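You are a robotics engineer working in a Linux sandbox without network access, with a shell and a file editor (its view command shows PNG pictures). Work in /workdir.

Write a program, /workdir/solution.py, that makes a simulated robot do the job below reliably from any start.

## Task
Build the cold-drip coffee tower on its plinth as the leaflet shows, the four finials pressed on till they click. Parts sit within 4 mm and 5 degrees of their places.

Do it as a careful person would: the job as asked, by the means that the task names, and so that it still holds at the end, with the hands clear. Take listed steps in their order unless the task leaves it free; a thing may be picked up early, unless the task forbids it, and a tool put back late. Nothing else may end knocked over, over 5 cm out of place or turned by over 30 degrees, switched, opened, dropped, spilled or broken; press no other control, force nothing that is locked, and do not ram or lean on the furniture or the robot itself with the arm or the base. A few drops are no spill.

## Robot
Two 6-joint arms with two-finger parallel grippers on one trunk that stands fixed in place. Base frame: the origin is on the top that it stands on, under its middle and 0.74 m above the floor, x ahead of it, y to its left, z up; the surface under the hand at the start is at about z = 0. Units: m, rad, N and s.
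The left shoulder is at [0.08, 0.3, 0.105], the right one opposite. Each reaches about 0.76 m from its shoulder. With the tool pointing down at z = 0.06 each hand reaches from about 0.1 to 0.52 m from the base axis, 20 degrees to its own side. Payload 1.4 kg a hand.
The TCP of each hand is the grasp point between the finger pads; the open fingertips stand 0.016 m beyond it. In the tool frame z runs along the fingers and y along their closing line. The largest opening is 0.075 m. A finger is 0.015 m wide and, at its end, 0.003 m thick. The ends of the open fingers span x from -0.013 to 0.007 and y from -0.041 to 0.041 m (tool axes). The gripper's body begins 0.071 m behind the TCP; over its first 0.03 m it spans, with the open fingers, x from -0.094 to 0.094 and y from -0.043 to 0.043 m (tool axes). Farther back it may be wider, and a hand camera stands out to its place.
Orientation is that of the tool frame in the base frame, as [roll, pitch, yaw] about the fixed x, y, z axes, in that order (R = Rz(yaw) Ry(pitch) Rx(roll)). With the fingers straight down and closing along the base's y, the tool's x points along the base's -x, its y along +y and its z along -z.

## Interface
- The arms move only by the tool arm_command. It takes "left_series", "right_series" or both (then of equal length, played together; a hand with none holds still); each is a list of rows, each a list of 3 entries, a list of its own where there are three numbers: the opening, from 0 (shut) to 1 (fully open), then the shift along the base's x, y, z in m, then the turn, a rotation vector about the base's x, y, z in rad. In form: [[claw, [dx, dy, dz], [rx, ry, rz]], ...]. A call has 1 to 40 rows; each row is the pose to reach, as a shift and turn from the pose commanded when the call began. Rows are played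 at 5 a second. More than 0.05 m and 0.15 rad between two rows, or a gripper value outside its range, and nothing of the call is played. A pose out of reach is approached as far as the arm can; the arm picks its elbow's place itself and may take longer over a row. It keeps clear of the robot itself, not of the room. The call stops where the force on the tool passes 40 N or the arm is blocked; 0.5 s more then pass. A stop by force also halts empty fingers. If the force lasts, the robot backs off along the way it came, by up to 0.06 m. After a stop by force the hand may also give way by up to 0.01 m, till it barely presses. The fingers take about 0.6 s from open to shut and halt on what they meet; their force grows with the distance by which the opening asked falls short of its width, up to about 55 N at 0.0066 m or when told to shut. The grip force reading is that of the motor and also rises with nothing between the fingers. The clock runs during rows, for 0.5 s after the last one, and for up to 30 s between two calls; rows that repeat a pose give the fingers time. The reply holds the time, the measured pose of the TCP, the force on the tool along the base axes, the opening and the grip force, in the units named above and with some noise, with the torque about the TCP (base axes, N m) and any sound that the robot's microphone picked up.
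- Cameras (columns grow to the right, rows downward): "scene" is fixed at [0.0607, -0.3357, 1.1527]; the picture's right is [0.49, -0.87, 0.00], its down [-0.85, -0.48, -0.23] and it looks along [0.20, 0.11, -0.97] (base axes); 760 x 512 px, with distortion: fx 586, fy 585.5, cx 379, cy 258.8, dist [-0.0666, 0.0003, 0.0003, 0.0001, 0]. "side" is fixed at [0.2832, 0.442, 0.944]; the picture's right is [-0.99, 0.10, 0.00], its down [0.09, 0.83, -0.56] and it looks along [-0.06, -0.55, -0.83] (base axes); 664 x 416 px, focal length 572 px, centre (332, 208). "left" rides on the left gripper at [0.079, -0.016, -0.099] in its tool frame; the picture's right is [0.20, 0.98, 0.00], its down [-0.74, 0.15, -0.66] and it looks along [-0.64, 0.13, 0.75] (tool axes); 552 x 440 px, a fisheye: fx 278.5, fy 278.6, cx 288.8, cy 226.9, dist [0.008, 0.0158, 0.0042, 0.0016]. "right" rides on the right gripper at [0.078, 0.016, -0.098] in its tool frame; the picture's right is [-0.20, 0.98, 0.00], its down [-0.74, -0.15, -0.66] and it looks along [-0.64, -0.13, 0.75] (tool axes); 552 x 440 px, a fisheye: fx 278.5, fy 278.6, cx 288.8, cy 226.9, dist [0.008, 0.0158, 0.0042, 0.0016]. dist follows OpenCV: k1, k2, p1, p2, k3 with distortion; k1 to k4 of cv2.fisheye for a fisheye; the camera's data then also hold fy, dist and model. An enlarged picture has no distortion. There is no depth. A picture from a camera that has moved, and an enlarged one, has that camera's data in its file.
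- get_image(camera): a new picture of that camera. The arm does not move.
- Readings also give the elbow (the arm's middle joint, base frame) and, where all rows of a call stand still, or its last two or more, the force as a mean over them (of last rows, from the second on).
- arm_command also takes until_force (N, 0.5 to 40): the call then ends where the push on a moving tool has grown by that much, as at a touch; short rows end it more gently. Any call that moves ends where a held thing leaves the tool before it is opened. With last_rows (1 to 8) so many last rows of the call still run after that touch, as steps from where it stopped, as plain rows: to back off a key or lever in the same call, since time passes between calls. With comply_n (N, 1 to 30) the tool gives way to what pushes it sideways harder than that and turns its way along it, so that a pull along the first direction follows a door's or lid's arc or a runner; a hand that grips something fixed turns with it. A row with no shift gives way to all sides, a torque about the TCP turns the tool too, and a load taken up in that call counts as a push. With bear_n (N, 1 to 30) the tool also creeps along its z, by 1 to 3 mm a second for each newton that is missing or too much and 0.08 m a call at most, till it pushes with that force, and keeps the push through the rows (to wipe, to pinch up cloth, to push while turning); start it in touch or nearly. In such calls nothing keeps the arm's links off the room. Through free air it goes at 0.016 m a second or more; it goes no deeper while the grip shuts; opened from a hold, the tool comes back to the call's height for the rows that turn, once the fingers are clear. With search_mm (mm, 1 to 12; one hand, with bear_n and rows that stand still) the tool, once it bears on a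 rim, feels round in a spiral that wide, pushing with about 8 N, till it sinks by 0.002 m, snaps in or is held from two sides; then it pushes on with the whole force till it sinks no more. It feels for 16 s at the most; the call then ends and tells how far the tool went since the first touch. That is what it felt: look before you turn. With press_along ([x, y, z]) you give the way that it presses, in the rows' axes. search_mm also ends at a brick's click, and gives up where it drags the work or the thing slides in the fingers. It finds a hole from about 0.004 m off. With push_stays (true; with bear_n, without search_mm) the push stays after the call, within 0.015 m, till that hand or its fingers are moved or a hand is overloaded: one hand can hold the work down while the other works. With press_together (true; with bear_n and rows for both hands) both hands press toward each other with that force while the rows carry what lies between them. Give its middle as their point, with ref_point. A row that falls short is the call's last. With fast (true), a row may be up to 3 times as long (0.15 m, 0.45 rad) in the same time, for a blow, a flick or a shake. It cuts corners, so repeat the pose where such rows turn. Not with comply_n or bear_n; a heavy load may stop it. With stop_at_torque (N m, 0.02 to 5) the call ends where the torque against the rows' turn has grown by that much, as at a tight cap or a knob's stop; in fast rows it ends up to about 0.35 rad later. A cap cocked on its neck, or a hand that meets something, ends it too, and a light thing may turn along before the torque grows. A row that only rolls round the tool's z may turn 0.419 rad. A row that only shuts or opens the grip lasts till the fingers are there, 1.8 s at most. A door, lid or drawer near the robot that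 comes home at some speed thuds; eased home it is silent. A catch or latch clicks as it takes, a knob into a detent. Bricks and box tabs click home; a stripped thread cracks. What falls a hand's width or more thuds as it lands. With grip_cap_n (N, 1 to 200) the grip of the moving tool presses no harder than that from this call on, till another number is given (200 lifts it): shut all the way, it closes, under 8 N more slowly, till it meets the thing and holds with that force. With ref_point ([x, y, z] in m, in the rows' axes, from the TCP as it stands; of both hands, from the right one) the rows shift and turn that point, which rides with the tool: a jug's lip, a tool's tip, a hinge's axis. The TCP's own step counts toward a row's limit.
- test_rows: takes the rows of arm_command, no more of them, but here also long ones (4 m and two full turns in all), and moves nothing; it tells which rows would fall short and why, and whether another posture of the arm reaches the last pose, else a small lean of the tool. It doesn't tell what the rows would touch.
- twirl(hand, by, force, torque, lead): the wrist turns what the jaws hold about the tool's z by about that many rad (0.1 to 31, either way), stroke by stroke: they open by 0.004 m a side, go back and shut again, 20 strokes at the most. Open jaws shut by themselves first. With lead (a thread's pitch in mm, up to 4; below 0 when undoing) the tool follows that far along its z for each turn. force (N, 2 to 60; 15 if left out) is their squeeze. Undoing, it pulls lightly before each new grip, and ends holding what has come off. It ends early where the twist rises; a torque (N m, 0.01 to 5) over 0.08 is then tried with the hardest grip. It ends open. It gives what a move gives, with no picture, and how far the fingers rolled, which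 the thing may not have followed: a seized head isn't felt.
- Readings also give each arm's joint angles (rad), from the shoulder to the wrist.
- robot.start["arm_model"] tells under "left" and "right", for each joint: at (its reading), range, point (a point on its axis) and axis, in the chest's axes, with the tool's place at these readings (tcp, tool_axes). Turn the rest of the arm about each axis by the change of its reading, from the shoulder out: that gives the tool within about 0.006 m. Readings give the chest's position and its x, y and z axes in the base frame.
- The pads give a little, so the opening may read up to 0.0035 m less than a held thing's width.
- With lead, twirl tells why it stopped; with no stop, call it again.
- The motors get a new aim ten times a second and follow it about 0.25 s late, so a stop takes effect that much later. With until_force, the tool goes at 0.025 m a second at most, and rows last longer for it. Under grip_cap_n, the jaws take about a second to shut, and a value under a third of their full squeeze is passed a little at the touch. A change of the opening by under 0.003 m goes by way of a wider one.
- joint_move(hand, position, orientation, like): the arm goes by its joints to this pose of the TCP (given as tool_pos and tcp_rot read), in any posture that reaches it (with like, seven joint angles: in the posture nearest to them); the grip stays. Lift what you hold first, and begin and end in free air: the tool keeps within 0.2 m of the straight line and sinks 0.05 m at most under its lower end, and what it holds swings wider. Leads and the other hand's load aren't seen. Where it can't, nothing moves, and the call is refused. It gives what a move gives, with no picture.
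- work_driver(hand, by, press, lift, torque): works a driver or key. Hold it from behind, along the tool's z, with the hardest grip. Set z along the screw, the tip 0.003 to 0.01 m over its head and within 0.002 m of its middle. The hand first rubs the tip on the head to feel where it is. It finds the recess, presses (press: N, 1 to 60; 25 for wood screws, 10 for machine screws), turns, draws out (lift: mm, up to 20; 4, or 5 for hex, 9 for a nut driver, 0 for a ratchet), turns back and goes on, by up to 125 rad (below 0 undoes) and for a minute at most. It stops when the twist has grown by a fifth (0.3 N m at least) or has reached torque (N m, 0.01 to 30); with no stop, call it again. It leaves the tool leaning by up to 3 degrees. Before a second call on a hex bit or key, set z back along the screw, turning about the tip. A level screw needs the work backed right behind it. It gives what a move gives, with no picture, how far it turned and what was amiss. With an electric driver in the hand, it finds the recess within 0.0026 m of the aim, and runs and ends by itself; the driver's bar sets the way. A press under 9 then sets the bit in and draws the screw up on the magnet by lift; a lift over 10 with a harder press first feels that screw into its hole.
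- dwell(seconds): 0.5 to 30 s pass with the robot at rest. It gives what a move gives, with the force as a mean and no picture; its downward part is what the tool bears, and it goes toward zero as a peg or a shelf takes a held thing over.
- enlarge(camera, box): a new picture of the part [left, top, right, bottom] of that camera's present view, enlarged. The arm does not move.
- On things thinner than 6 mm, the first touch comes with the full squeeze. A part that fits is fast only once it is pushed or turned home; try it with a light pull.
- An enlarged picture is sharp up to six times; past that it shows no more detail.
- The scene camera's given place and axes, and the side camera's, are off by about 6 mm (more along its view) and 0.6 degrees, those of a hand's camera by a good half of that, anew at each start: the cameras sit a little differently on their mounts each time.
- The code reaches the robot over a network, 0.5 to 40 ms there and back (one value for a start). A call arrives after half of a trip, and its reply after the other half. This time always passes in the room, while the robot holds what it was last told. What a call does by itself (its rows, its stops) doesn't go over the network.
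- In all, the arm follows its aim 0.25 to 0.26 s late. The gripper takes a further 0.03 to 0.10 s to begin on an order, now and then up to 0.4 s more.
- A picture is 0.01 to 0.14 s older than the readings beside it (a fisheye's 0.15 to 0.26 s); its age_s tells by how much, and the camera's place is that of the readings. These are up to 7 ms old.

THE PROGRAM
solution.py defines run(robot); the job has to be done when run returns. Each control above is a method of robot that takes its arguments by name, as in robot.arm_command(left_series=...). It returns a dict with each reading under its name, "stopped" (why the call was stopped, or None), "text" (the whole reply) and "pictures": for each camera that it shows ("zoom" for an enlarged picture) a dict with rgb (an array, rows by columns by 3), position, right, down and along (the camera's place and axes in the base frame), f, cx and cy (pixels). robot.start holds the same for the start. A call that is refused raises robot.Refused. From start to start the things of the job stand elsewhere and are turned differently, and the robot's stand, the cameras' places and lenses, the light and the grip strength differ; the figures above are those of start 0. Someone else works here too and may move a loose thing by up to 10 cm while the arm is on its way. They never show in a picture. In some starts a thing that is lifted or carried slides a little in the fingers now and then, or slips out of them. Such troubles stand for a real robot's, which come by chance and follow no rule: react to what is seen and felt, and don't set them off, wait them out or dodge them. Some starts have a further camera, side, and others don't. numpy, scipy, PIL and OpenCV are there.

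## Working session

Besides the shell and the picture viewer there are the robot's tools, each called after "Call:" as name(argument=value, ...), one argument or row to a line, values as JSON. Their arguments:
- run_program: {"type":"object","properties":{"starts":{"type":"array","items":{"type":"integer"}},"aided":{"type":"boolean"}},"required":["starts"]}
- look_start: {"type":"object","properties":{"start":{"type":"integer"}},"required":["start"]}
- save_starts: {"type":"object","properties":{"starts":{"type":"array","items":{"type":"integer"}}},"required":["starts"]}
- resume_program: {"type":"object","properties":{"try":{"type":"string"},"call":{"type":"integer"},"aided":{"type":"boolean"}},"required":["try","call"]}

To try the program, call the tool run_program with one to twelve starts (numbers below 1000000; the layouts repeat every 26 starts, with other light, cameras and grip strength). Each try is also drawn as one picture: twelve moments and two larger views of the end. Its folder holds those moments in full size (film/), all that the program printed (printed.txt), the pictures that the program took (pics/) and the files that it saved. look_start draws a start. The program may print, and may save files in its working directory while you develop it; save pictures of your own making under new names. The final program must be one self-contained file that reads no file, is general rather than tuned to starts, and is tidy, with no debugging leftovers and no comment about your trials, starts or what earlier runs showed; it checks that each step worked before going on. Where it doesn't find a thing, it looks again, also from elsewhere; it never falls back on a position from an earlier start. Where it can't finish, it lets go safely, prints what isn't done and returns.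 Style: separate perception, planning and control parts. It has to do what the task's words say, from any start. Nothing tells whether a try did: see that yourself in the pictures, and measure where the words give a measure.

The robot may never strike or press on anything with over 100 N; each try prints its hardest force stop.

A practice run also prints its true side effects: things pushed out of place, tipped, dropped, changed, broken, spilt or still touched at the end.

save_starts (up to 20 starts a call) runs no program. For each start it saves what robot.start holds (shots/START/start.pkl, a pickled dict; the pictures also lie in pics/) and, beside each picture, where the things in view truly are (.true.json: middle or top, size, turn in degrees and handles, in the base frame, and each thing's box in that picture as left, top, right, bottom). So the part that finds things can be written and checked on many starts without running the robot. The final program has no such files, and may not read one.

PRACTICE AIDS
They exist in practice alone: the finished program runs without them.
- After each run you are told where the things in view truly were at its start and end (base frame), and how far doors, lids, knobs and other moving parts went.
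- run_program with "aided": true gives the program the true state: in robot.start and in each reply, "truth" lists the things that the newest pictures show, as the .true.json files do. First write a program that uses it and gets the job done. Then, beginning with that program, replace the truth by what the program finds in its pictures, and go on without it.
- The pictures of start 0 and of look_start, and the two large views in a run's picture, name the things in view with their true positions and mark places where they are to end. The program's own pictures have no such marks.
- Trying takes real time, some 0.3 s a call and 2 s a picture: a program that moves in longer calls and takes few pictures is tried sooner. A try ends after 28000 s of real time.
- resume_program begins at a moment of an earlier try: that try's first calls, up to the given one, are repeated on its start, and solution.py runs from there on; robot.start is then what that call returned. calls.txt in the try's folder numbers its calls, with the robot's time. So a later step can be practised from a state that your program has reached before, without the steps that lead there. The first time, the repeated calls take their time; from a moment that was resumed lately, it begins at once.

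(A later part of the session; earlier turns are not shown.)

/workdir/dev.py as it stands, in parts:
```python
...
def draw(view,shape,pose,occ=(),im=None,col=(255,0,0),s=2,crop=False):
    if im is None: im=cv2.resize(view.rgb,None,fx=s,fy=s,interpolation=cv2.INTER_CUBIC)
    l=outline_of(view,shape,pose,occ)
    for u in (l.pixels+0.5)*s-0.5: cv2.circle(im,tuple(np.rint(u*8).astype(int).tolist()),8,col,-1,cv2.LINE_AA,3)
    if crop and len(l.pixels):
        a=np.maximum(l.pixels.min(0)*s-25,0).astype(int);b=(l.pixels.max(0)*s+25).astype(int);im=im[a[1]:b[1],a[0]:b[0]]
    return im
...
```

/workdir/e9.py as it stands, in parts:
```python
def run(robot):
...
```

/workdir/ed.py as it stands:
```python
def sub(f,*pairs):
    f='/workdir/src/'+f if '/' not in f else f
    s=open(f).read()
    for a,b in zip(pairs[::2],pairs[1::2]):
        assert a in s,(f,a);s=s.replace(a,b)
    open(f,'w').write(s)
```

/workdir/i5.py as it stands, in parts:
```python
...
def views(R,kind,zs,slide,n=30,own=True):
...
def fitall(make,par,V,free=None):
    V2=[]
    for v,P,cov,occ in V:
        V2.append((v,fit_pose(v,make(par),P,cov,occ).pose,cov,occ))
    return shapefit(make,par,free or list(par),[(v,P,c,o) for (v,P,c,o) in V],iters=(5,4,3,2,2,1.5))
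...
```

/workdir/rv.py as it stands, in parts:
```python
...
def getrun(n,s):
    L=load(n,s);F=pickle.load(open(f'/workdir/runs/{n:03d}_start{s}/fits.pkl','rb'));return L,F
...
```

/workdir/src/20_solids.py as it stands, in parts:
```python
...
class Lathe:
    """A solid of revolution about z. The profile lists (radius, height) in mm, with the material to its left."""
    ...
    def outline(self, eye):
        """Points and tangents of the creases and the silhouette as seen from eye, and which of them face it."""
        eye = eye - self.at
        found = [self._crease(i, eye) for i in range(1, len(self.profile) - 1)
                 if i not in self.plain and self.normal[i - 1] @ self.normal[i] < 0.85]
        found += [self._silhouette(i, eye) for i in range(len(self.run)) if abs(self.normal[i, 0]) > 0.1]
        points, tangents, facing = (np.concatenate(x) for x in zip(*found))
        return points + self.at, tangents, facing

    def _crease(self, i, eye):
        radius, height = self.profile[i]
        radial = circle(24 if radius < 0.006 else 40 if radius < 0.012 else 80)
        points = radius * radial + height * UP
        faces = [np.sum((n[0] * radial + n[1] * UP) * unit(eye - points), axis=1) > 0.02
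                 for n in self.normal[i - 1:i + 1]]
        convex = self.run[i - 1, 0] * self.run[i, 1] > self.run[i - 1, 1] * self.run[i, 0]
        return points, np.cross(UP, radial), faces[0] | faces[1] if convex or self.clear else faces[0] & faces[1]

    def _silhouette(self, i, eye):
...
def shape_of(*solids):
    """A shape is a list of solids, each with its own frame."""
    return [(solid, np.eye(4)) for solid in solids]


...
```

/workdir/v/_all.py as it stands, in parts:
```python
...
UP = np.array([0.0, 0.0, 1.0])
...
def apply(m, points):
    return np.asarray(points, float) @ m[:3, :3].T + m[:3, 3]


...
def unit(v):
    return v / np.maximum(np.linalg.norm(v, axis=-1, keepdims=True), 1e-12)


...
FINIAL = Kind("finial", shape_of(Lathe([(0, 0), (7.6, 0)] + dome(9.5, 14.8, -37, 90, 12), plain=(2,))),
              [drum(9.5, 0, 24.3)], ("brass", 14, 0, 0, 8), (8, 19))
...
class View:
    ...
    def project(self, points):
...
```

```bash
cd /workdir; cat src/70_hand.py src/80_job.py rec.py e7.py
```

```text
# ---------------------------------------------------------------- control: what one hand can do

class Hand:
    """An arm with its camera: it travels, picks parts up and seats them."""
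    GAP, BITE = 0.003, 0.008

    def __init__(self, world, name):
        self.world, self.name, self.camera = world, name, world.hands[name]
        self.arm = Arm(world.robot, self.camera)
        self.calibrated, self.resting, self.grasp = False, False, None

    @property
    def load(self):
        return next((body for body in self.world.bodies if body.holder is self.camera), None)

    @property
    def in_tool(self):
        return self.camera.mount @ self.load.pose

    def space(self, *skipped):
        return Space(self.name, self.world.obstacles(*skipped))

    def rest(self, posture=None):
        """Folds the arm up high, where it can swing freely, and swings it out of the way."""
        posture = resting_posture(self.name) if posture is None else posture
        if not self.resting:
            self.travel(np.r_[self.arm.joints[0], resting_posture(self.name)[1:]])
        if np.abs(posture - self.arm.joints).max() > 0.05:
            self.arm.follow([posture], 0.04)
        self.resting = True

    def travel(self, posture):
        if not np.all(np.isfinite(posture)):
            raise Mishap("a pose is out of reach")
        if self.resting:
            self.rest(np.r_[posture[0], resting_posture(self.name)[1:]])
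        balls = hand_balls(self.name, max(self.camera.opening, self.arm.opening))
        if self.load:
            balls = np.r_[balls, load_balls(self.load.kind, self.in_tool)]
        path = plan_path(self.space(), self.arm.joints, posture, balls)
        if path is None:
            raise Mishap("there is no free path")
        self.resting = False
        self.arm.follow(path, 0.025 if self.load else 0.035)

    def rise(self, height):
        self.arm.glide(shift(0, 0, height) @ self.camera.tool(), 0.004 if self.load else 0.006)

    def calibrate(self, bodies):
        """Learns the arm's errors from its fingertips and from several looks at the first thing that it can get near."""
        self.world.measure_fingers(self.camera)
        for body in bodies:
            postures = vantage_points(self.space(), apply(body.pose, body.kind.height / 2 * UP), 5)
            for posture in postures:
                self.travel(posture)
                self.world.look(self.camera, body)
            if len(postures) > 2:
                break
        self.world.measure_fingers(self.camera)
        self.calibrated = True

    def settle(self, pose, point, play, weights, tries):
        """Brings the tool to a pose, till the weighted miss at a point (in the tool's frame) is within play."""
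        for attempt in range(tries + 1):
            now = self.camera.tool()
            step = np.r_[apply(pose, point) - apply(now, point), rotvec(pose[:3, :3] @ now[:3, :3].T)]
            note('   settle %.1f' % (1000 * np.linalg.norm(weights @ step)), (step * 1000).round(1))
            good = np.linalg.norm(weights @ step) < play * (1 + 0.08 * attempt)
            if good or attempt == tries or not self.arm.trim(step, point, weights):
                return

    def sight(self, body, slide):
        """Measures a loose part that may have been nudged or moved."""
        for spread in (slide, 0.02):
            self.world.doubt(body, on_table(spread, 0 if body.kind.round else 8 * spread))
            if self.world.look(self.camera, body):
                return
        self.world.bodies.remove(body)
        raise Mishap(f"the {body.kind.name} is not where it was")

    def pick(self, body, hold):
        kind, world, arm, self.grasp = body.kind, self.world, self.arm, hold.grasp
        likeness, hover = inverse(body.pose) @ hold.pose, hover_height(kind)

        def above(height):
            return frame(hold.pose[:3, :3] if kind.round else rot_z(yaw_of(body.pose @ likeness)),
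                         body.pose[:3, 3] + height * UP) @ self.grasp.pose

        arm.opening = self.grasp.opening
        self.travel(self.camera.readings_for(above(hover + 0.006)))
        self.sight(body, 0.004 if kind.patch else 0.0005)
        arm.glide(above(hover - 0.005))
        self.sight(body, 0.0005)
        arm.glide(above(0.002))
        world.look(self.camera, body)
        arm.relax()
        self.settle(above(0), (0, 0, 0.01), 0.0011, np.diag([1, 1, 0.5, 0.03, 0.03, 0.005 if kind.round else 0.03]), 4)
        arm.set_opening(0, 6, grip_cap_n=kind.squeeze)
        note('  grip', kind.name, arm.width, arm.reply[self.name + '_finger_force'])
        if not -0.005 < arm.width - self.grasp.width < 0.003:
            arm.set_opening(self.grasp.opening, 4)
            self.rise(hover)
            raise Mishap(f"the fingers missed the {kind.name}")
        world.take(body, self.camera)
        self.check_load([0.0005, 0.002, 0.0003], [0.02, 0.008, 0.03])
        arm.weight = kind.weight
        self.rise(2 * HOVER)
        self.check_load([0.0005, 0.0002, 0.0005], [0.004, 0.02, 0.004])

    def check_load(self, slides, twists):
        """Measures the held part, which may have slid or turned in the fingers by about this much (tool axes)."""
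        body, axes = self.load, self.camera.mount[:3, :3].T
        lever = carried(body.pose[:3, 3] - apply(inverse(self.camera.mount), (0, 0, 0.005))) @ block_diag(axes, axes)
        for spread in (variances(slides, twists), variances([0.004, 0.001, 0.004], [0.02, 0.15, 0.02])):
            self.world.doubt(body, lever @ spread @ lever.T)
            if self.world.look(self.camera, body):
                return
        raise Mishap(f"the {body.kind.name} is not seen in the fingers")

    def carry_above(self, seat, rise):
        """Takes the held part to above a pose. Returns the turn about its own axis with which it will stand there."""
        kind, grasp = self.load.kind, replace(self.grasp, pose=inverse(self.in_tool))
        score, pose = best_stance(self.space(), kind, seat, grasp, rise)
        if score <= 0:
            raise Mishap(f"the {kind.name} sits in the fingers so that it cannot be put there")
        self.travel(self.camera.readings_for(shift(0, 0, rise) @ pose @ grasp.pose))
        self.check_load([0.0002] * 3, [0.002, 0.005, 0.002])
        return inverse(seat) @ pose

    def align(self, step):
        """Measures the held part and its seat together, from the hand and from above."""
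        guides = [guide.body for guide in step.guides]
        for group in (guides[:1], guides[1:]):
            if group:
                self.world.look(self.camera, *group)
        for camera in self.world.fixed[:1]:
            self.world.look(camera, self.load, *guides)

    def height_over(self, step):
        """How far the highest point of the held part's foot is above its seat."""
        foot = np.c_[PINS, [0] * 4] / 1000 if self.load.kind is SHELF else np.zeros((1, 3))
        return apply(self.camera.tool() @ self.in_tool, foot)[:, 2].max() - step.seat()[2, 3]

    def enter(self, step, pose):
        """Lowers the held part into the mouth of its fit, which it meets with the tool at this pose."""
        arm, point = self.arm, self.in_tool[:3, 3]
        rates = arm.sinking_rates(point)
        weights = np.diag([1, 1, 0.4, 0.03, 0.03, 0.005 if step.kind.round else 0.055])
        weights[:2, 2] = arm.slopes(point)[:2] @ rates
        arm.relax()
        self.settle(self.camera.tool(self.camera.readings_for(pose) - self.GAP * rates), point, step.play, weights, 8)
        gap = apply(self.camera.tool(), point)[2] - apply(pose, point)[2]
        note_truth('  before', self, step)
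        arm.advance(rates * (gap + self.BITE), 8)
        note('  entered %.1f' % (1000 * (self.height_over(step) - step.depth)), (step_between(self.camera.tool() @ self.in_tool, pose @ self.in_tool) * 1000).round(1))
        return self.height_over(step) < max(step.depth - 0.55 * self.BITE, 0.0025)

    def place(self, step):
        """Sets the held part on its seat."""
        likeness, random = self.carry_above(step.seat(), step.rise + HOVER), np.random.default_rng(0)

        def above(height, aside=(0, 0)):
            return shift(*aside, height) @ step.seat() @ likeness @ inverse(self.in_tool)

        self.align(step)
        if step.rise > step.depth + HOVER:
            self.arm.glide(above(step.rise + self.GAP), 0.004)
        for attempt in range(10):
            self.arm.glide(above(step.depth + self.GAP + 0.001), 0.004)
            if attempt:
                self.check_load([0.0004] * 3, [0.004, 0.02, 0.004])
            self.align(step)
            if self.enter(step, above(step.depth, random.normal(size=2) * 0.0008 * (attempt > 2))):
                self.arm.glide(above(-0.002), 0.003)
                note('  down', (step_between(self.camera.tool() @ self.in_tool, step.seat() @ likeness) * 1000).round(1), self.arm.reply[self.name + '_force'])
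                if self.height_over(step) < (0.005 if step.kind is FINIAL else 0.003):
                    return
            for guide in step.supports:
                self.world.doubt(guide.body, standing(0.0004) * (guide.kind is not PLINTH))
        self.arm.glide(above(step.rise + HOVER), 0.004)
        raise Mishap(f"the {step.kind.name} does not go in")

    def press_home(self, step):
        """Presses the held part down, harder and harder, till it clicks."""
        arm, point = self.arm, self.in_tool[:3, 3]
        arm.relax()
        posture, force = arm.joints, 0
        for harder in range(6, 37, 4):
            arm.push(posture, point, harder, force)
            force = harder
            note('  press', force, (step_between(self.camera.tool() @ self.in_tool, step.seat()) * 1000).round(1)[:3], ((arm.joints - posture) * 1000).round(), arm.reply[self.name + '_force'], [(k, v) for k, v in arm.reply.items() if 'sound' in k or 'hear' in k])
            if "click" in arm.reply["text"]:
                note(arm.reply["text"][-300:])
                break
        arm.push(posture, point, 0, force)

    def put_down(self, spot):
        """Sets the held part on the table."""
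        likeness = self.carry_above(spot, 2 * HOVER)
        self.arm.glide(shift(0, 0, 0.004) @ spot @ likeness @ inverse(self.in_tool), 0.004)
        self.arm.glide(shift(0, 0, -0.003) @ spot @ likeness @ inverse(self.in_tool), 0.002)

    def let_go(self):
        body, arm = self.load, self.arm
        arm.weight = 0.0
        arm.relax()
        self.world.leave(body)
        arm.set_opening(min(self.grasp.width + 0.012, self.grasp.opening), 4)
        self.rise(hover_height(body.kind))
# ---------------------------------------------------------------- the job

class Stuck(Exception):
    """The job cannot go on."""


class Builder:
    STANCES = [(1.7, -0.35, 1.35), (0.0, -0.35, 1.35), (2.4, 0.3, 0.5), (0.9, -0.35, 1.35)]

    def __init__(self, robot):
        self.world = World(robot)
        self.finder = Finder(self.world)
        self.hands = {name: Hand(self.world, name) for name in SIDES}
        self.steps = leaflet_steps()

    def survey(self, least_stances=1):
        """Looks for whatever is missing, with the arms in one stance after another."""
        for least_quality in (0.72, 0.62):
            for count, (swing, lean, elbow) in enumerate(self.STANCES):
                if count >= least_stances and not self.finder.missing():
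                    return
                for hand in self.hands.values():
                    hand.rest(np.r_[swing * SIDES[hand.name], lean, elbow, resting_posture(hand.name)[3:]])
                self.finder.scan(self.world.fixed[0], least_quality)
                note('survey', swing, {k.name: n for k, n in self.finder.missing().items()})
            least_stances = 0

    def spots_for(self, body):
        return free_spots(body.kind, self.finder.bare, self.world.obstacles(body))

    def choose(self, step):
        """The part to take for a step, the hold on it, and the spot where it has to be taken anew, if any."""
        loose = [body for body in self.world.of_kind(step.kind) if not body.seated]
        for indirect in (False, True):
            options = []
            for body in loose:
                spots = self.spots_for(body) if indirect and step.kind is not NEEDLE else []
                spaces = [hand.space(body) for hand in self.hands.values()]
                if route := plan_route(spaces, step.kind, body.pose, step.seat(), step.rise + HOVER, spots):
                    score, hold, spot = route
                    options.append((score * (0.85 if self.hands[hold.space.hand].resting else 1), body, hold, spot))
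            best = max(options, key=lambda option: option[0], default=None)
            if best and (indirect or best[0] > 0.2):
                return best[1:]
        raise Stuck(f"there is no way to take a {step.kind.name} to its seat")

    def ready(self, name, body):
        """The hand of this name, calibrated, with the other one out of its way."""
        for other in self.hands.values():
            if other.name != name:
                other.rest()
        hand = self.hands[name]
        if not hand.calibrated:
            hand.calibrate([self.steps[0].body, *self.world.of_kind(RACK), body])
        return hand

    def mount(self, step):
        world = self.world
        if self.finder.missing():
            self.survey()
        body, hold, spot = self.choose(step)
        note('STEP', step.kind.name, hold.space.hand, round(hold.score, 2), round(np.degrees(np.pi - lean_of(hold.grasp.pose))), hold.grasp.width, spot is not None and spot[:2, 3])
        hand = self.ready(hold.space.hand, body)
        hand.pick(body, hold)
        if spot is not None:
            hand.put_down(spot)
            hand.let_go()
            world.rest_on(body, self.steps[0].body, frame(rot_z(yaw_of(body.pose)), body.pose[:3, 3] * [1, 1, 0]), on_table(0.003, 0.03))
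            return
        hand.place(step)
        if step.kind is FINIAL:
            hand.press_home(step)
        hand.let_go()
        self.verify(hand, step, body)

    def verify(self, hand, step, body):
        """Checks that the part that was let go of stands on its seat."""
        world, guides = self.world, [guide.body for guide in step.guides]
        world.doubt(body, variances([0.0015] * 3, [0.02, 0.02, 0 if step.kind.round else 0.02]))
        for guide in step.supports:
            world.doubt(guide.body, standing(0.0004) * (guide.kind is not PLINTH))
        world.look(hand.camera, guides[0])
        seen = [world.look(hand.camera, body), world.look(world.fixed[0], body, *guides)]
        seat = step.seat()
        note('  placed', seen, ((body.pose[:3, 3] - seat[:3, 3]) * 1000).round(1), round(np.degrees(lean_of(body.pose)), 1))
        twist = variances([0] * 5, 0 if step.kind.round else 0.01)
        world.rest_on(body, step.supports[0].body, frame(rot_z(yaw_of(body.pose)), seat[:3, 3]), standing(step.play) + twist)
        world.look(hand.camera, body)
        body.seated, step.body = True, body

    def begin(self):
        for hand in self.hands.values():
            hand.arm.follow([resting_posture(hand.name, 0)], 0.035)
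            hand.resting = True
        self.survey(2)
        self.steps[0].body = self.world.of_kind(PLINTH)[0]

    def build(self):
        for step in self.steps[1:]:
            note_state(self)
            for _ in range(5):
                if step.body:
                    break
                try:
                    self.mount(step)
                except Mishap as mishap:
                    note('MISHAP', mishap)
                    if any(hand.load for hand in self.hands.values()):
                        return
            else:
                return
        for hand in self.hands.values():
            hand.rest()
import pickle as _pickle, time as _time, io as _io, base64 as _b64, zlib as _zlib
np.set_printoptions(precision=4, suppress=True, linewidth=200)


class Recorder:
    def __init__(self, robot):
        self._r, self.start, self.Refused, self.log, self.tag, self.truth = robot, robot.start, robot.Refused, [], None, None

    def __getattr__(self, name):
        def call(**k):
            r = getattr(self._r, name)(**k)
            self.truth = r.get('truth') or self.truth
            keep = {**r, 'pictures': {n: {**p, 'rgb': cv2.imencode('.jpg', p['rgb'], [1, 95])[1]} for n, p in r.get('pictures', {}).items()}}
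            self.log.append(dict(name=name, tag=self.tag, args=k, r=keep))
            return r
        return call

    def save(self):
        _pickle.dump(dict(start=self.start, log=self.log), open('log.pkl', 'wb'))


_REC, _NOTES, _FITS, _BASE = [], [], [], [0]
_KINDS = [PLINTH, RACK, LEG, POST, SHELF, CARAFE, CYLINDER, FLASK, FILTER, NEEDLE, LID, FINIAL, LEAFLET]


def note(*a):
    _NOTES.append('%d ' % (len(_REC[0].log) if _REC else 0) + ' '.join(str(x) for x in a))


def note_fit(self, camera, view, body, fit, prior):
    if not _REC:
        return
    C = camera.locate(view)[0]
    _FITS.append(dict(call=len(_REC[0].log) - 1, cam=camera.name, kind=body.kind.name, pose=fit.pose, prior=prior, q=fit.quality, n=len(fit.points), held=bool(body.holder),
                      C=C, riders=0, mount=getattr(camera, 'mount', None), opening=getattr(camera, 'opening', 0), seated=body.seated,
                      others=[(b.kind.name, self.sighting(camera, b, view)[0]) for b in self.bodies if b is not body]))
    d = step_between(prior, fit.pose)
    note('    see', camera.name[:2], body.kind.name + '*' * bool(body.holder), '%.2f' % fit.quality, len(fit.points), (C[:3, :3] @ d[:3] * 1000).round(1), (C[:3, :3] @ d[3:] * 1000).round())


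def note_truth(text, hand, step):
    T, w = _REC[0].truth, hand.world
    if not T:
        return
    def err(b):
        m = apply(w.placing(b)[0], b.kind.height / 2 * UP)
        c = min((np.array(t['centre']) for t in T if abs(t['size'][2] - b.kind.height) < .0015), key=lambda c: np.linalg.norm(c - m), default=m * np.nan)
        return m - c
    base = np.mean([err(s.body) for s in step.supports], axis=0)
    note(text, 'belief-truth held', (err(hand.load) * 1000).round(1), 'support', (base * 1000).round(1))


class _P(_pickle.Pickler):
    def persistent_id(self, o):
        if isinstance(o, Recorder):
            return 'robot'
        if isinstance(o, Kind):
            return _KINDS.index(o)
        if isinstance(o, View):
            return ('view', {k: v for k, v in o.__dict__.items() if k in ('size', 'focal', 'centre', 'model', 'dist', 'told_pose')})
        if isinstance(o, (Builder, World, Finder, Hand, Arm, Step, Body, Belief, HandCamera, FixedCamera, Grasp)):
            if id(o) not in self.seen:
                self.seen[id(o)] = (len(self.seen), o)
            return ('obj', type(o).__name__, self.seen[id(o)][0])


def note_state(b):
    for h in b.hands.values():
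        h.arm.reply = {k: v for k, v in h.arm.reply.items() if k not in ('pictures', 'truth')}
    f = _io.BytesIO()
    p = _P(f)
    p.seen, k = {}, 0
    p.dump(b)
    while k < len(p.seen):
        p.dump(list(p.seen.values())[k][1].__dict__)
        k += 1
    open('state_%02d_%d.bin' % (sum(s.body is not None for s in b.steps), _BASE[0] + len(_REC[0].log)), 'wb').write(_zlib.compress(f.getvalue()))


def load_state(data, robot):
    objs = {}
    class U(_pickle.Unpickler):
        def persistent_load(self, i):
            if i == 'robot':
                return robot
            if isinstance(i, int):
                return _KINDS[i]
            if i[0] == 'view':
                v = object.__new__(View)
                v.__dict__.update(i[1])
                return v
            if i[2] not in objs:
                objs[i[2]] = object.__new__(globals()[i[1]])
            return objs[i[2]]
    u = U(_io.BytesIO(_zlib.decompress(data)))
    b, k = u.load(), 0
    while k < len(objs):
        objs[k].__dict__.update(u.load())
        k += 1
    return b


_STATE = None
def run(robot):
    import traceback
    robot = Recorder(robot)
    _REC.append(robot)
    b = None
    try:
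        if _STATE:
            b = load_state(_b64.b64decode(_STATE[1]), robot)
            _BASE[0] = _STATE[0]
            for old, new in zip(b.steps, leaflet_steps()):
                old.at, old.depth, old.rise, old.play = new.at, new.depth, new.rise, new.play
        else:
            b = Builder(robot)
            b.begin()
        b.build()
    except Exception:
        note(traceback.format_exc())
    finally:
        robot.save()
        _pickle.dump(dict(fits=_FITS, bodies=[(x.kind.name, x.pose) for x in b.world.bodies], errors={h: c.errors for h, c in b.world.hands.items()}), open('fits.pkl', 'wb'))
        open('notes.txt', 'w').write('\n'.join(_NOTES) + '\n')
        print(sum(s.body is not None for s in b.steps), [n[:100] for n in _NOTES if 'MISHAP' in n or 'Trace' in n])
```

```bash
cd /workdir; nproc; free -g | head -2; cat i5.py; cat rv.py; cat ed.py; ls runs | tail -20
```

```text
2
               total        used        free      shared  buff/cache   available
Mem:               3           0           3           0           0           3
from rv import *
from shapefit import allpts
from scipy.spatial import cKDTree
def shapefit(make,par,free,V,iters=(3,3,2,2,1.5)):
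    par={k:v+1.37e-3*(i+1)/len(par) for i,(k,v) in enumerate(par.items())};p0=dict(par);poses=[x[1] for x in V]
    for reach in iters:
        n=len(free);H=np.eye(n)/4.0;g=np.array([p0[k]-par[k] for k in free])/4.0;sh=make(par);shs=[make({**par,k:par[k]+1e-4}) for k in free];back=[];Q=[]
        for (v,prior,cov,occ),pose in zip(V,poses):
            v.responses(1);line=outline_of(v,sh,pose,occ);A,F=allpts(sh,pose);idx=cKDTree(A).query(line.points)[1]
            sl=np.einsum('ni,nij->nj',line.normals,v.slopes(line.points))
            Js=np.array([np.sum(sl*(allpts(s,pose)[0][idx]-A[idx]),1)/1e-4 for s in shs]).T.clip(-30,30)
            Jp=np.einsum('ni,nij->nj',line.normals,line.motion);gaps,clear=v.nearest_edges(line.pixels,line.normals,reach)
            w=clear*np.clip(1-(gaps/reach/1.3)**2,0,1)**2;w*=min(1,40/max(w.sum(),1));S=np.linalg.inv(cov);Q.append(np.mean((abs(gaps)<1.2)*(clear>.3)))
            Hp=Jp.T@(w[:,None]*Jp)+S;B=Jp.T@(w[:,None]*Js);gp=Jp.T@(w*gaps)-S@step_between(prior,pose)
            H+=Js.T@(w[:,None]*Js)-B.T@np.linalg.solve(Hp,B);g+=Js.T@(w*gaps)-B.T@np.linalg.solve(Hp,gp);back.append((Hp,B,gp))
        d=np.linalg.solve(H,g)
        for k,x in zip(free,d): par[k]+=x
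        poses=[moved(P,np.linalg.solve(Hp,gp-B@d)) for P,(Hp,B,gp) in zip(poses,back)]
    sd=np.sqrt(np.diag(np.linalg.inv(H)))
    print(' '.join(f'{k}={par[k]:.2f}({s:.2f})' for k,s in zip(free,sd)),'q %.2f'%np.mean(Q),'mean off',(np.mean([step_between(x[1],P) for x,P in zip(V,poses)],0)*1000).round(1))
    return par,poses
def views(R,kind,zs,slide,n=30,own=True):
    out=[]
    for L,F in R:
        for f in F['fits']:
            if f['cam'] not in SIDES or f['q']<.55: continue
            C=f['C'];al=f['others']+[(f['kind'],f['prior'])]
            for i,(nm,P) in enumerate(al):
                W=C@P
                if nm!=kind.name or min(abs(W[2,3]-z) for z in zs)>.0025 or lean_of(W)>.03: continue
                if (inverse(f['mount'])@np.eye(4))[:3,3] is not None and np.linalg.norm(apply(f['mount']@P,kind.grip[0]*UP))<.022: continue
                z=min(zs,key=lambda z:abs(W[2,3]-z));W=frame(None,[*W[:2,3],z]);P=inverse(C)@W
                out.append((L,f,P,cov_world(C,[slide,slide,.0006,.004,.004,1e-4]),i))
    np.random.default_rng(0).shuffle(out);V=[]
    for L,f,P,cov,i in out:
        v=viewof(L,f['call']);al=f['others']+[(f['kind'],f['prior'])];occ=occ_of({**f,'others':al[:i]+al[i+1:]})
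        l=outline_of(v,kind.shape,P,occ)
        if len(l.points)>.75*len(outline_of(v,kind.shape,P).points) and len(l.points)>30 and v.inside(v.project(apply(P,[(0,0,0),(0,0,kind.height)])),5).all() and v.focal[0]/P[2,3]>2500:
            ft=fit_pose(v,kind.shape,P,cov*2,occ)
            if ft.quality>.45: V.append((v,P,cov,occ))
        if len(V)>=n: break
    print(kind.name,len(V));return V
def fitall(make,par,V,free=None):
    V2=[]
    for v,P,cov,occ in V:
        V2.append((v,fit_pose(v,make(par),P,cov,occ).pose,cov,occ))
    return shapefit(make,par,free or list(par),[(v,P,c,o) for (v,P,c,o) in V],iters=(5,4,3,2,2,1.5))
if __name__=='__main__':
  R=[getrun(12,s) for s in (0,1,2)];w=sys.argv[1:]
  if 'finial' in w:
    V=views(R,FINIAL,(0,.202),.001,40)
    def make(p):
        lat=np.radians(np.linspace(-np.degrees(np.arccos(p['r']/p['a'])),90,14))
        return shape_of(Lathe([(0,0),(p['r'],0)]+[(p['a']*np.cos(t),p['h']+p['c']*np.sin(t)) for t in lat],plain=(2,)))
    par,poses=fitall(make,dict(r=7.6,a=9.5,h=14.8,c=8.),V)
    ims=[cv2.resize(draw(v,make(par),P,o,s=2,crop=True),(250,250)) for (v,_,_,o),P in zip(V,poses)][:14]
    cv2.imwrite('v/a.png',np.vstack([np.hstack(ims[:7]),np.hstack(ims[7:14])])[...,::-1])
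  if 'carafe' in w:
    V=views(R,CARAFE,(0,.02),.002,36)
    make=lambda p: shape_of(Lathe([(0,p['f']),(p['r'],p['f']),(p['r'],p['s']),(22,62),(0,62)],clear=True,plain=(2,3)),Ring(p['rr'],p['rh'],p['t']),Ring(p['br'],p['a']),Ring(p['br'],p['b']))
    fitall(make,dict(f=0,r=28.45,s=45.2,rr=21.7,rh=61,t=2.05,br=28.55,a=28.4,b=42.7),V)
  for kind,zs,r,h,H in ((LEG,(.02,),8.25,84,105),(POST,(.114,),6.9,78,98)):
    if kind.name.split()[1] in w:
        V=views(R,kind,zs,.0006,30)
        make=lambda p: shape_of(Lathe([(0,p['f']),(p['r'],p['f']),(p['r'],p['h']),(p['pr'],p['h']),(p['pr'],p['H']-1.5),(p['pt'],p['H']),(0,p['H'])]))
        fitall(make,dict(f=0,r=r,h=h,pr=3.9,H=H,pt=2.45),V)
  if 'top' in w:
    V=views(R,FLASK,(0,.186),.001)
    make=lambda p: shape_of(SPIGOT,Lathe([(0,p['g']),(p['r'],p['g']),(p['r'],72),(0,72)],clear=True,plain=(2,)),Ring(p['rr'],p['rh'],p['t']),*[Ring(p['ar'],p[z],p['at']) for z in 'abc'])
    fitall(make,dict(g=15.9,r=28.45,rr=26.85,rh=71,t=2.05,ar=28.65,at=.75,a=31.5,b=43.3,c=55.1),V)
    V=views(R,NEEDLE,(.0098,.1925),.001)
    make=lambda p: shape_of(Lathe([(0,0),(3.9,0),(3.9,p['a']),(p['R'],p['a']),(p['R'],p['b']),(p['r'],p['b']),(p['r'],p['H']-1.5),(p['pt'],p['H']),(0,p['H'])]))
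    fitall(make,dict(a=13.5,R=9,b=16.5,r=3.9,H=94,pt=2.45),V)
    V=views(R,LID,(0,.252),.001)
    make=lambda p: shape_of(Lathe([(p['i'],0),(p['p'],0),(p['p'],p['a']),(p['R'],p['a']),(p['R'],p['b']),(p['k'],p['b']),(p['k'],p['H']),(p['i'],p['H']),(p['i'],0)]))
    fitall(make,dict(i=4.8,p=23.9,a=5.8,R=29,b=9.9,k=11,H=24),V)
from dev import *
def getrun(n,s):
    L=load(n,s);F=pickle.load(open(f'/workdir/runs/{n:03d}_start{s}/fits.pkl','rb'));return L,F
def viewof(L,i):
    p=dict(list(L['log'][i]['r']['pictures'].values())[0])
    if p['rgb'].ndim<3: p['rgb']=cv2.imdecode(p['rgb'],1)
    return View(p)
KINDS={k.name:k for k in (PLINTH,RACK,LEG,POST,SHELF,CARAFE,CYLINDER,FLASK,FILTER,NEEDLE,LID,FINIAL,LEAFLET)}
def occ_of(f):
    o=placed(hand_shape(f['opening']),inverse(f['mount'])) if f['mount'] is not None else []
    for n,p in f['others']: o+=placed(KINDS[n].shape,p)
    return o
def show(L,F,calls,out,cols=3,s=1,over=True):
    ims=[]
    for f in F['fits']:
        if f['call']+1 in calls:
            v=viewof(L,f['call']);im=cv2.resize(v.rgb,None,fx=s,fy=s,interpolation=cv2.INTER_CUBIC)
            if over: im=draw(v,KINDS[f['kind']].shape,f['pose'],occ_of(f) if not f['riders'] else (),im,s=s)
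            cv2.putText(im,'%d %s %.2f'%(f['call']+1,f['kind'],f['q']),(5,20),0,.6,(0,0,255),2);ims.append(cv2.resize(im,(int(552*s),int(440*s))))
    while len(ims)%cols: ims.append(ims[0]*0)
    cv2.imwrite(out,np.vstack([np.hstack(ims[i:i+cols]) for i in range(0,len(ims),cols)])[...,::-1])
def sub(f,*pairs):
    f='/workdir/src/'+f if '/' not in f else f
    s=open(f).read()
    for a,b in zip(pairs[::2],pairs[1::2]):
        assert a in s,(f,a);s=s.replace(a,b)
    open(f,'w').write(s)
008_start0
008_start3
008_start9
009_start1
009_start10
009_start12
009_start2
009_start5
009_start7
010_start1
010_start3
011_start1
012_start0
012_start1
012_start12
012_start2
012_start3
012_start5
013_start12
013_start2
```

```bash
cd /workdir; cat > i6.py <<'E'
from i5 import *
R=[getrun(12,1)]
V=views(R,FINIAL,(0,.202),.001,40)
# choose the most side-on views
V.sort(key=lambda x:abs(x[1][:3,2]@unit(x[1][:3,3])))
print([round(float(np.degrees(np.arccos(abs(x[1][:3,2]@unit(x[1][:3,3])))))) for x in V])
pickle.dump([( {k:v for k,v in x[0].__dict__.items() if k!='_responses'},x[1],x[2],x[3]) for x in []],open('v/x.pkl','wb'))
ims=[]
for v,P,cov,o in V[:8]:
    c=v.project(apply(P,[(0,0,.012)]))[0];r=int(.018*v.focal[0]/P[2,3])
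    im=cv2.getRectSubPix(v.rgb,(2*r,2*r),tuple(map(float,c)));ims.append(cv2.resize(im,(380,380),interpolation=cv2.INTER_CUBIC))
cv2.imwrite('v/a.png',np.vstack([np.hstack(ims[:4]),np.hstack(ims[4:8])])[...,::-1])
E
timeout 500 python3 i6.py
```

```text
finial 40
[65, 59, 59, 59, 58, 58, 55, 54, 54, 54, 52, 52, 52, 50, 50, 50, 50, 50, 49, 49, 47, 47, 47, 47, 47, 47, 47, 47, 47, 46, 46, 43, 43, 43, 38, 38, 38, 36, 34, 34]
```

View /workdir/v/a.png

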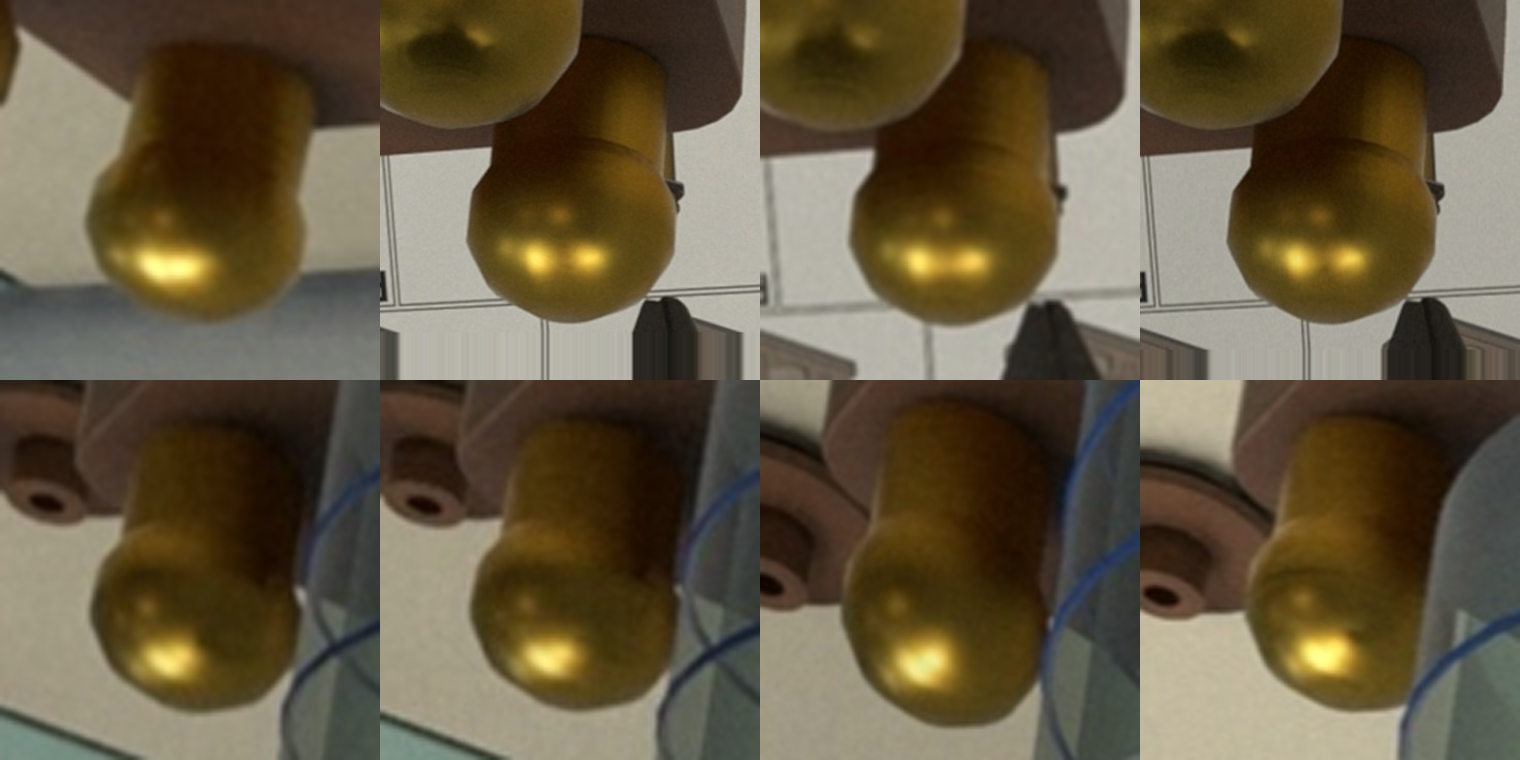

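```bash
cd /workdir; cat > i6.py <<'E'
from i5 import *
R=[getrun(12,s) for s in (0,1,2)]
V=views(R,FINIAL,(0,.202),.001,60)
def make(p):
    return shape_of(Lathe([(0,0),(p['r'],0),(p['r'],p['h0']),(p['r1'],p['h1']),(p['r2'],p['h2']),(p['r3'],p['h3']),(p['r4'],p['h4']),(0,p['H'])],plain=(2,3,4,5,6)))
par,poses=fitall(make,dict(r=7.8,h0=11.5,r1=9.4,h1=14.5,r2=9.2,h2=17.5,r3=7,h3=21,r4=3.5,h4=23.4,H=24),V)
par,poses=fitall(make,par,V)
o=np.argsort([abs(x[1][:3,2]@unit(x[1][:3,3])) for x in V])
ims=[cv2.resize(draw(V[i][0],make(par),poses[i],V[i][3],s=2,crop=True),(380,380)) for i in o[[0,1,4,7,15,25,40,55]]]
cv2.imwrite('v/a.png',np.vstack([np.hstack(ims[:4]),np.hstack(ims[4:8])])[...,::-1])
E
timeout 550 python3 i6.py
```

```text
finial 60
r=7.86(0.01) h0=10.16(0.06) r1=9.42(0.03) h1=13.79(0.09) r2=9.39(0.03) h2=17.32(0.08) r3=7.55(0.05) h3=20.83(0.07) r4=3.57(1.66) h4=23.47(1.12) H=24.00(2.00) q 0.74 mean off [ 0.4  0.4  0.5  0.  -0.1 -0. ]
r=7.87(0.01) h0=9.69(0.08) r1=9.43(0.03) h1=13.77(0.10) r2=9.44(0.03) h2=17.33(0.07) r3=7.59(0.05) h3=20.83(0.07) r4=3.55(1.67) h4=23.46(1.10) H=24.00(2.00) q 0.75 mean off [ 0.5  0.3  0.4  0.  -0.1 -0.1]
```

View /workdir/v/a.png

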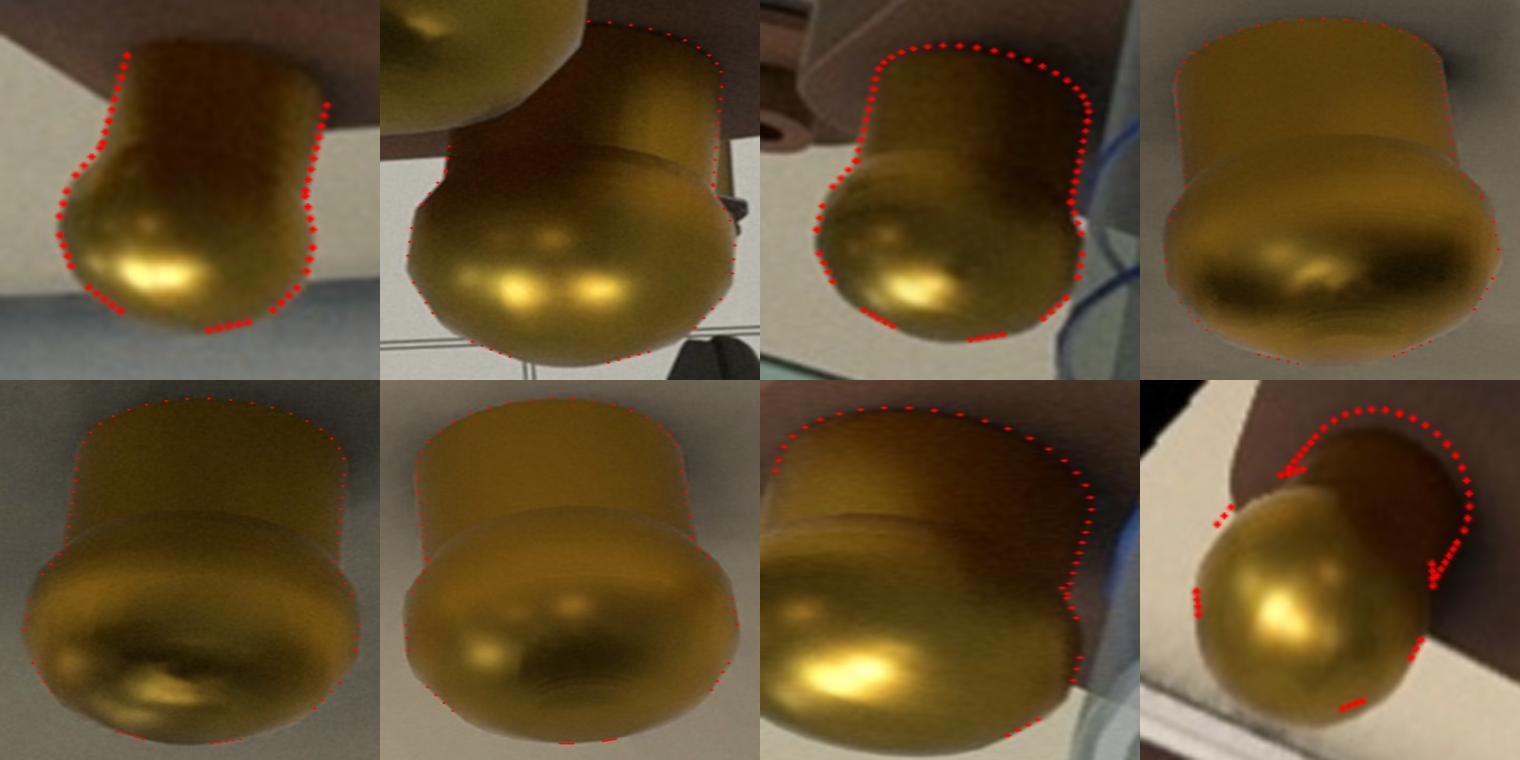

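```bash
cd /workdir; python3 - <<'E'
import ed
ed.sub('20_solids.py',
'''        found = [self._crease(i, eye) for i in range(1, len(self.profile) - 1)
                 if i not in self.plain and self.normal[i - 1] @ self.normal[i] < 0.85]
''','''        found = [self._crease(i, eye) for i in range(1, len(self.profile) - 1) if i not in self.plain]
''',
'''        faces = [np.sum((n[0] * radial + n[1] * UP) * unit(eye - points), axis=1) > 0.02
                 for n in self.normal[i - 1:i + 1]]
        convex = self.run[i - 1, 0] * self.run[i, 1] > self.run[i - 1, 1] * self.run[i, 0]
        return points, np.cross(UP, radial), faces[0] | faces[1] if convex or self.clear else faces[0] & faces[1]
''','''        below, above = (np.sum((n[0] * radial + n[1] * UP) * unit(eye - points), axis=1) > 0.02
                        for n in self.normal[i - 1:i + 1])
        convex = self.run[i - 1, 0] * self.run[i, 1] > self.run[i - 1, 1] * self.run[i, 0]
        if self.normal[i - 1] @ self.normal[i] > 0.8:
            return points, np.cross(UP, radial), (below != above) & convex
        return points, np.cross(UP, radial), below | above if convex or self.clear else below & above
''')
E
sed -i "s/,plain=(2,3,4,5,6)))/))/; s/^par,poses=fitall(make,dict.*/par,poses=fitall(make,dict(r=7.87,h0=10,r1=9.43,h1=13.8,r2=9.43,h2=17.3,r3=7.59,h3=20.83,r4=4.2,h4=23.2,H=24),V)/" i6.py; sed -i '/^par,poses=fitall(make,par,V)/d' i6.py; timeout 550 python3 i6.py
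```

```text
finial 60
r=7.88(0.01) h0=9.87(0.08) r1=9.41(0.02) h1=13.68(0.09) r2=9.44(0.02) h2=17.37(0.07) r3=7.56(0.04) h3=20.87(0.05) r4=4.13(0.28) h4=23.12(0.17) H=24.00(2.00) q 0.74 mean off [ 0.5  0.4  0.5  0.1 -0.  -0. ]
```

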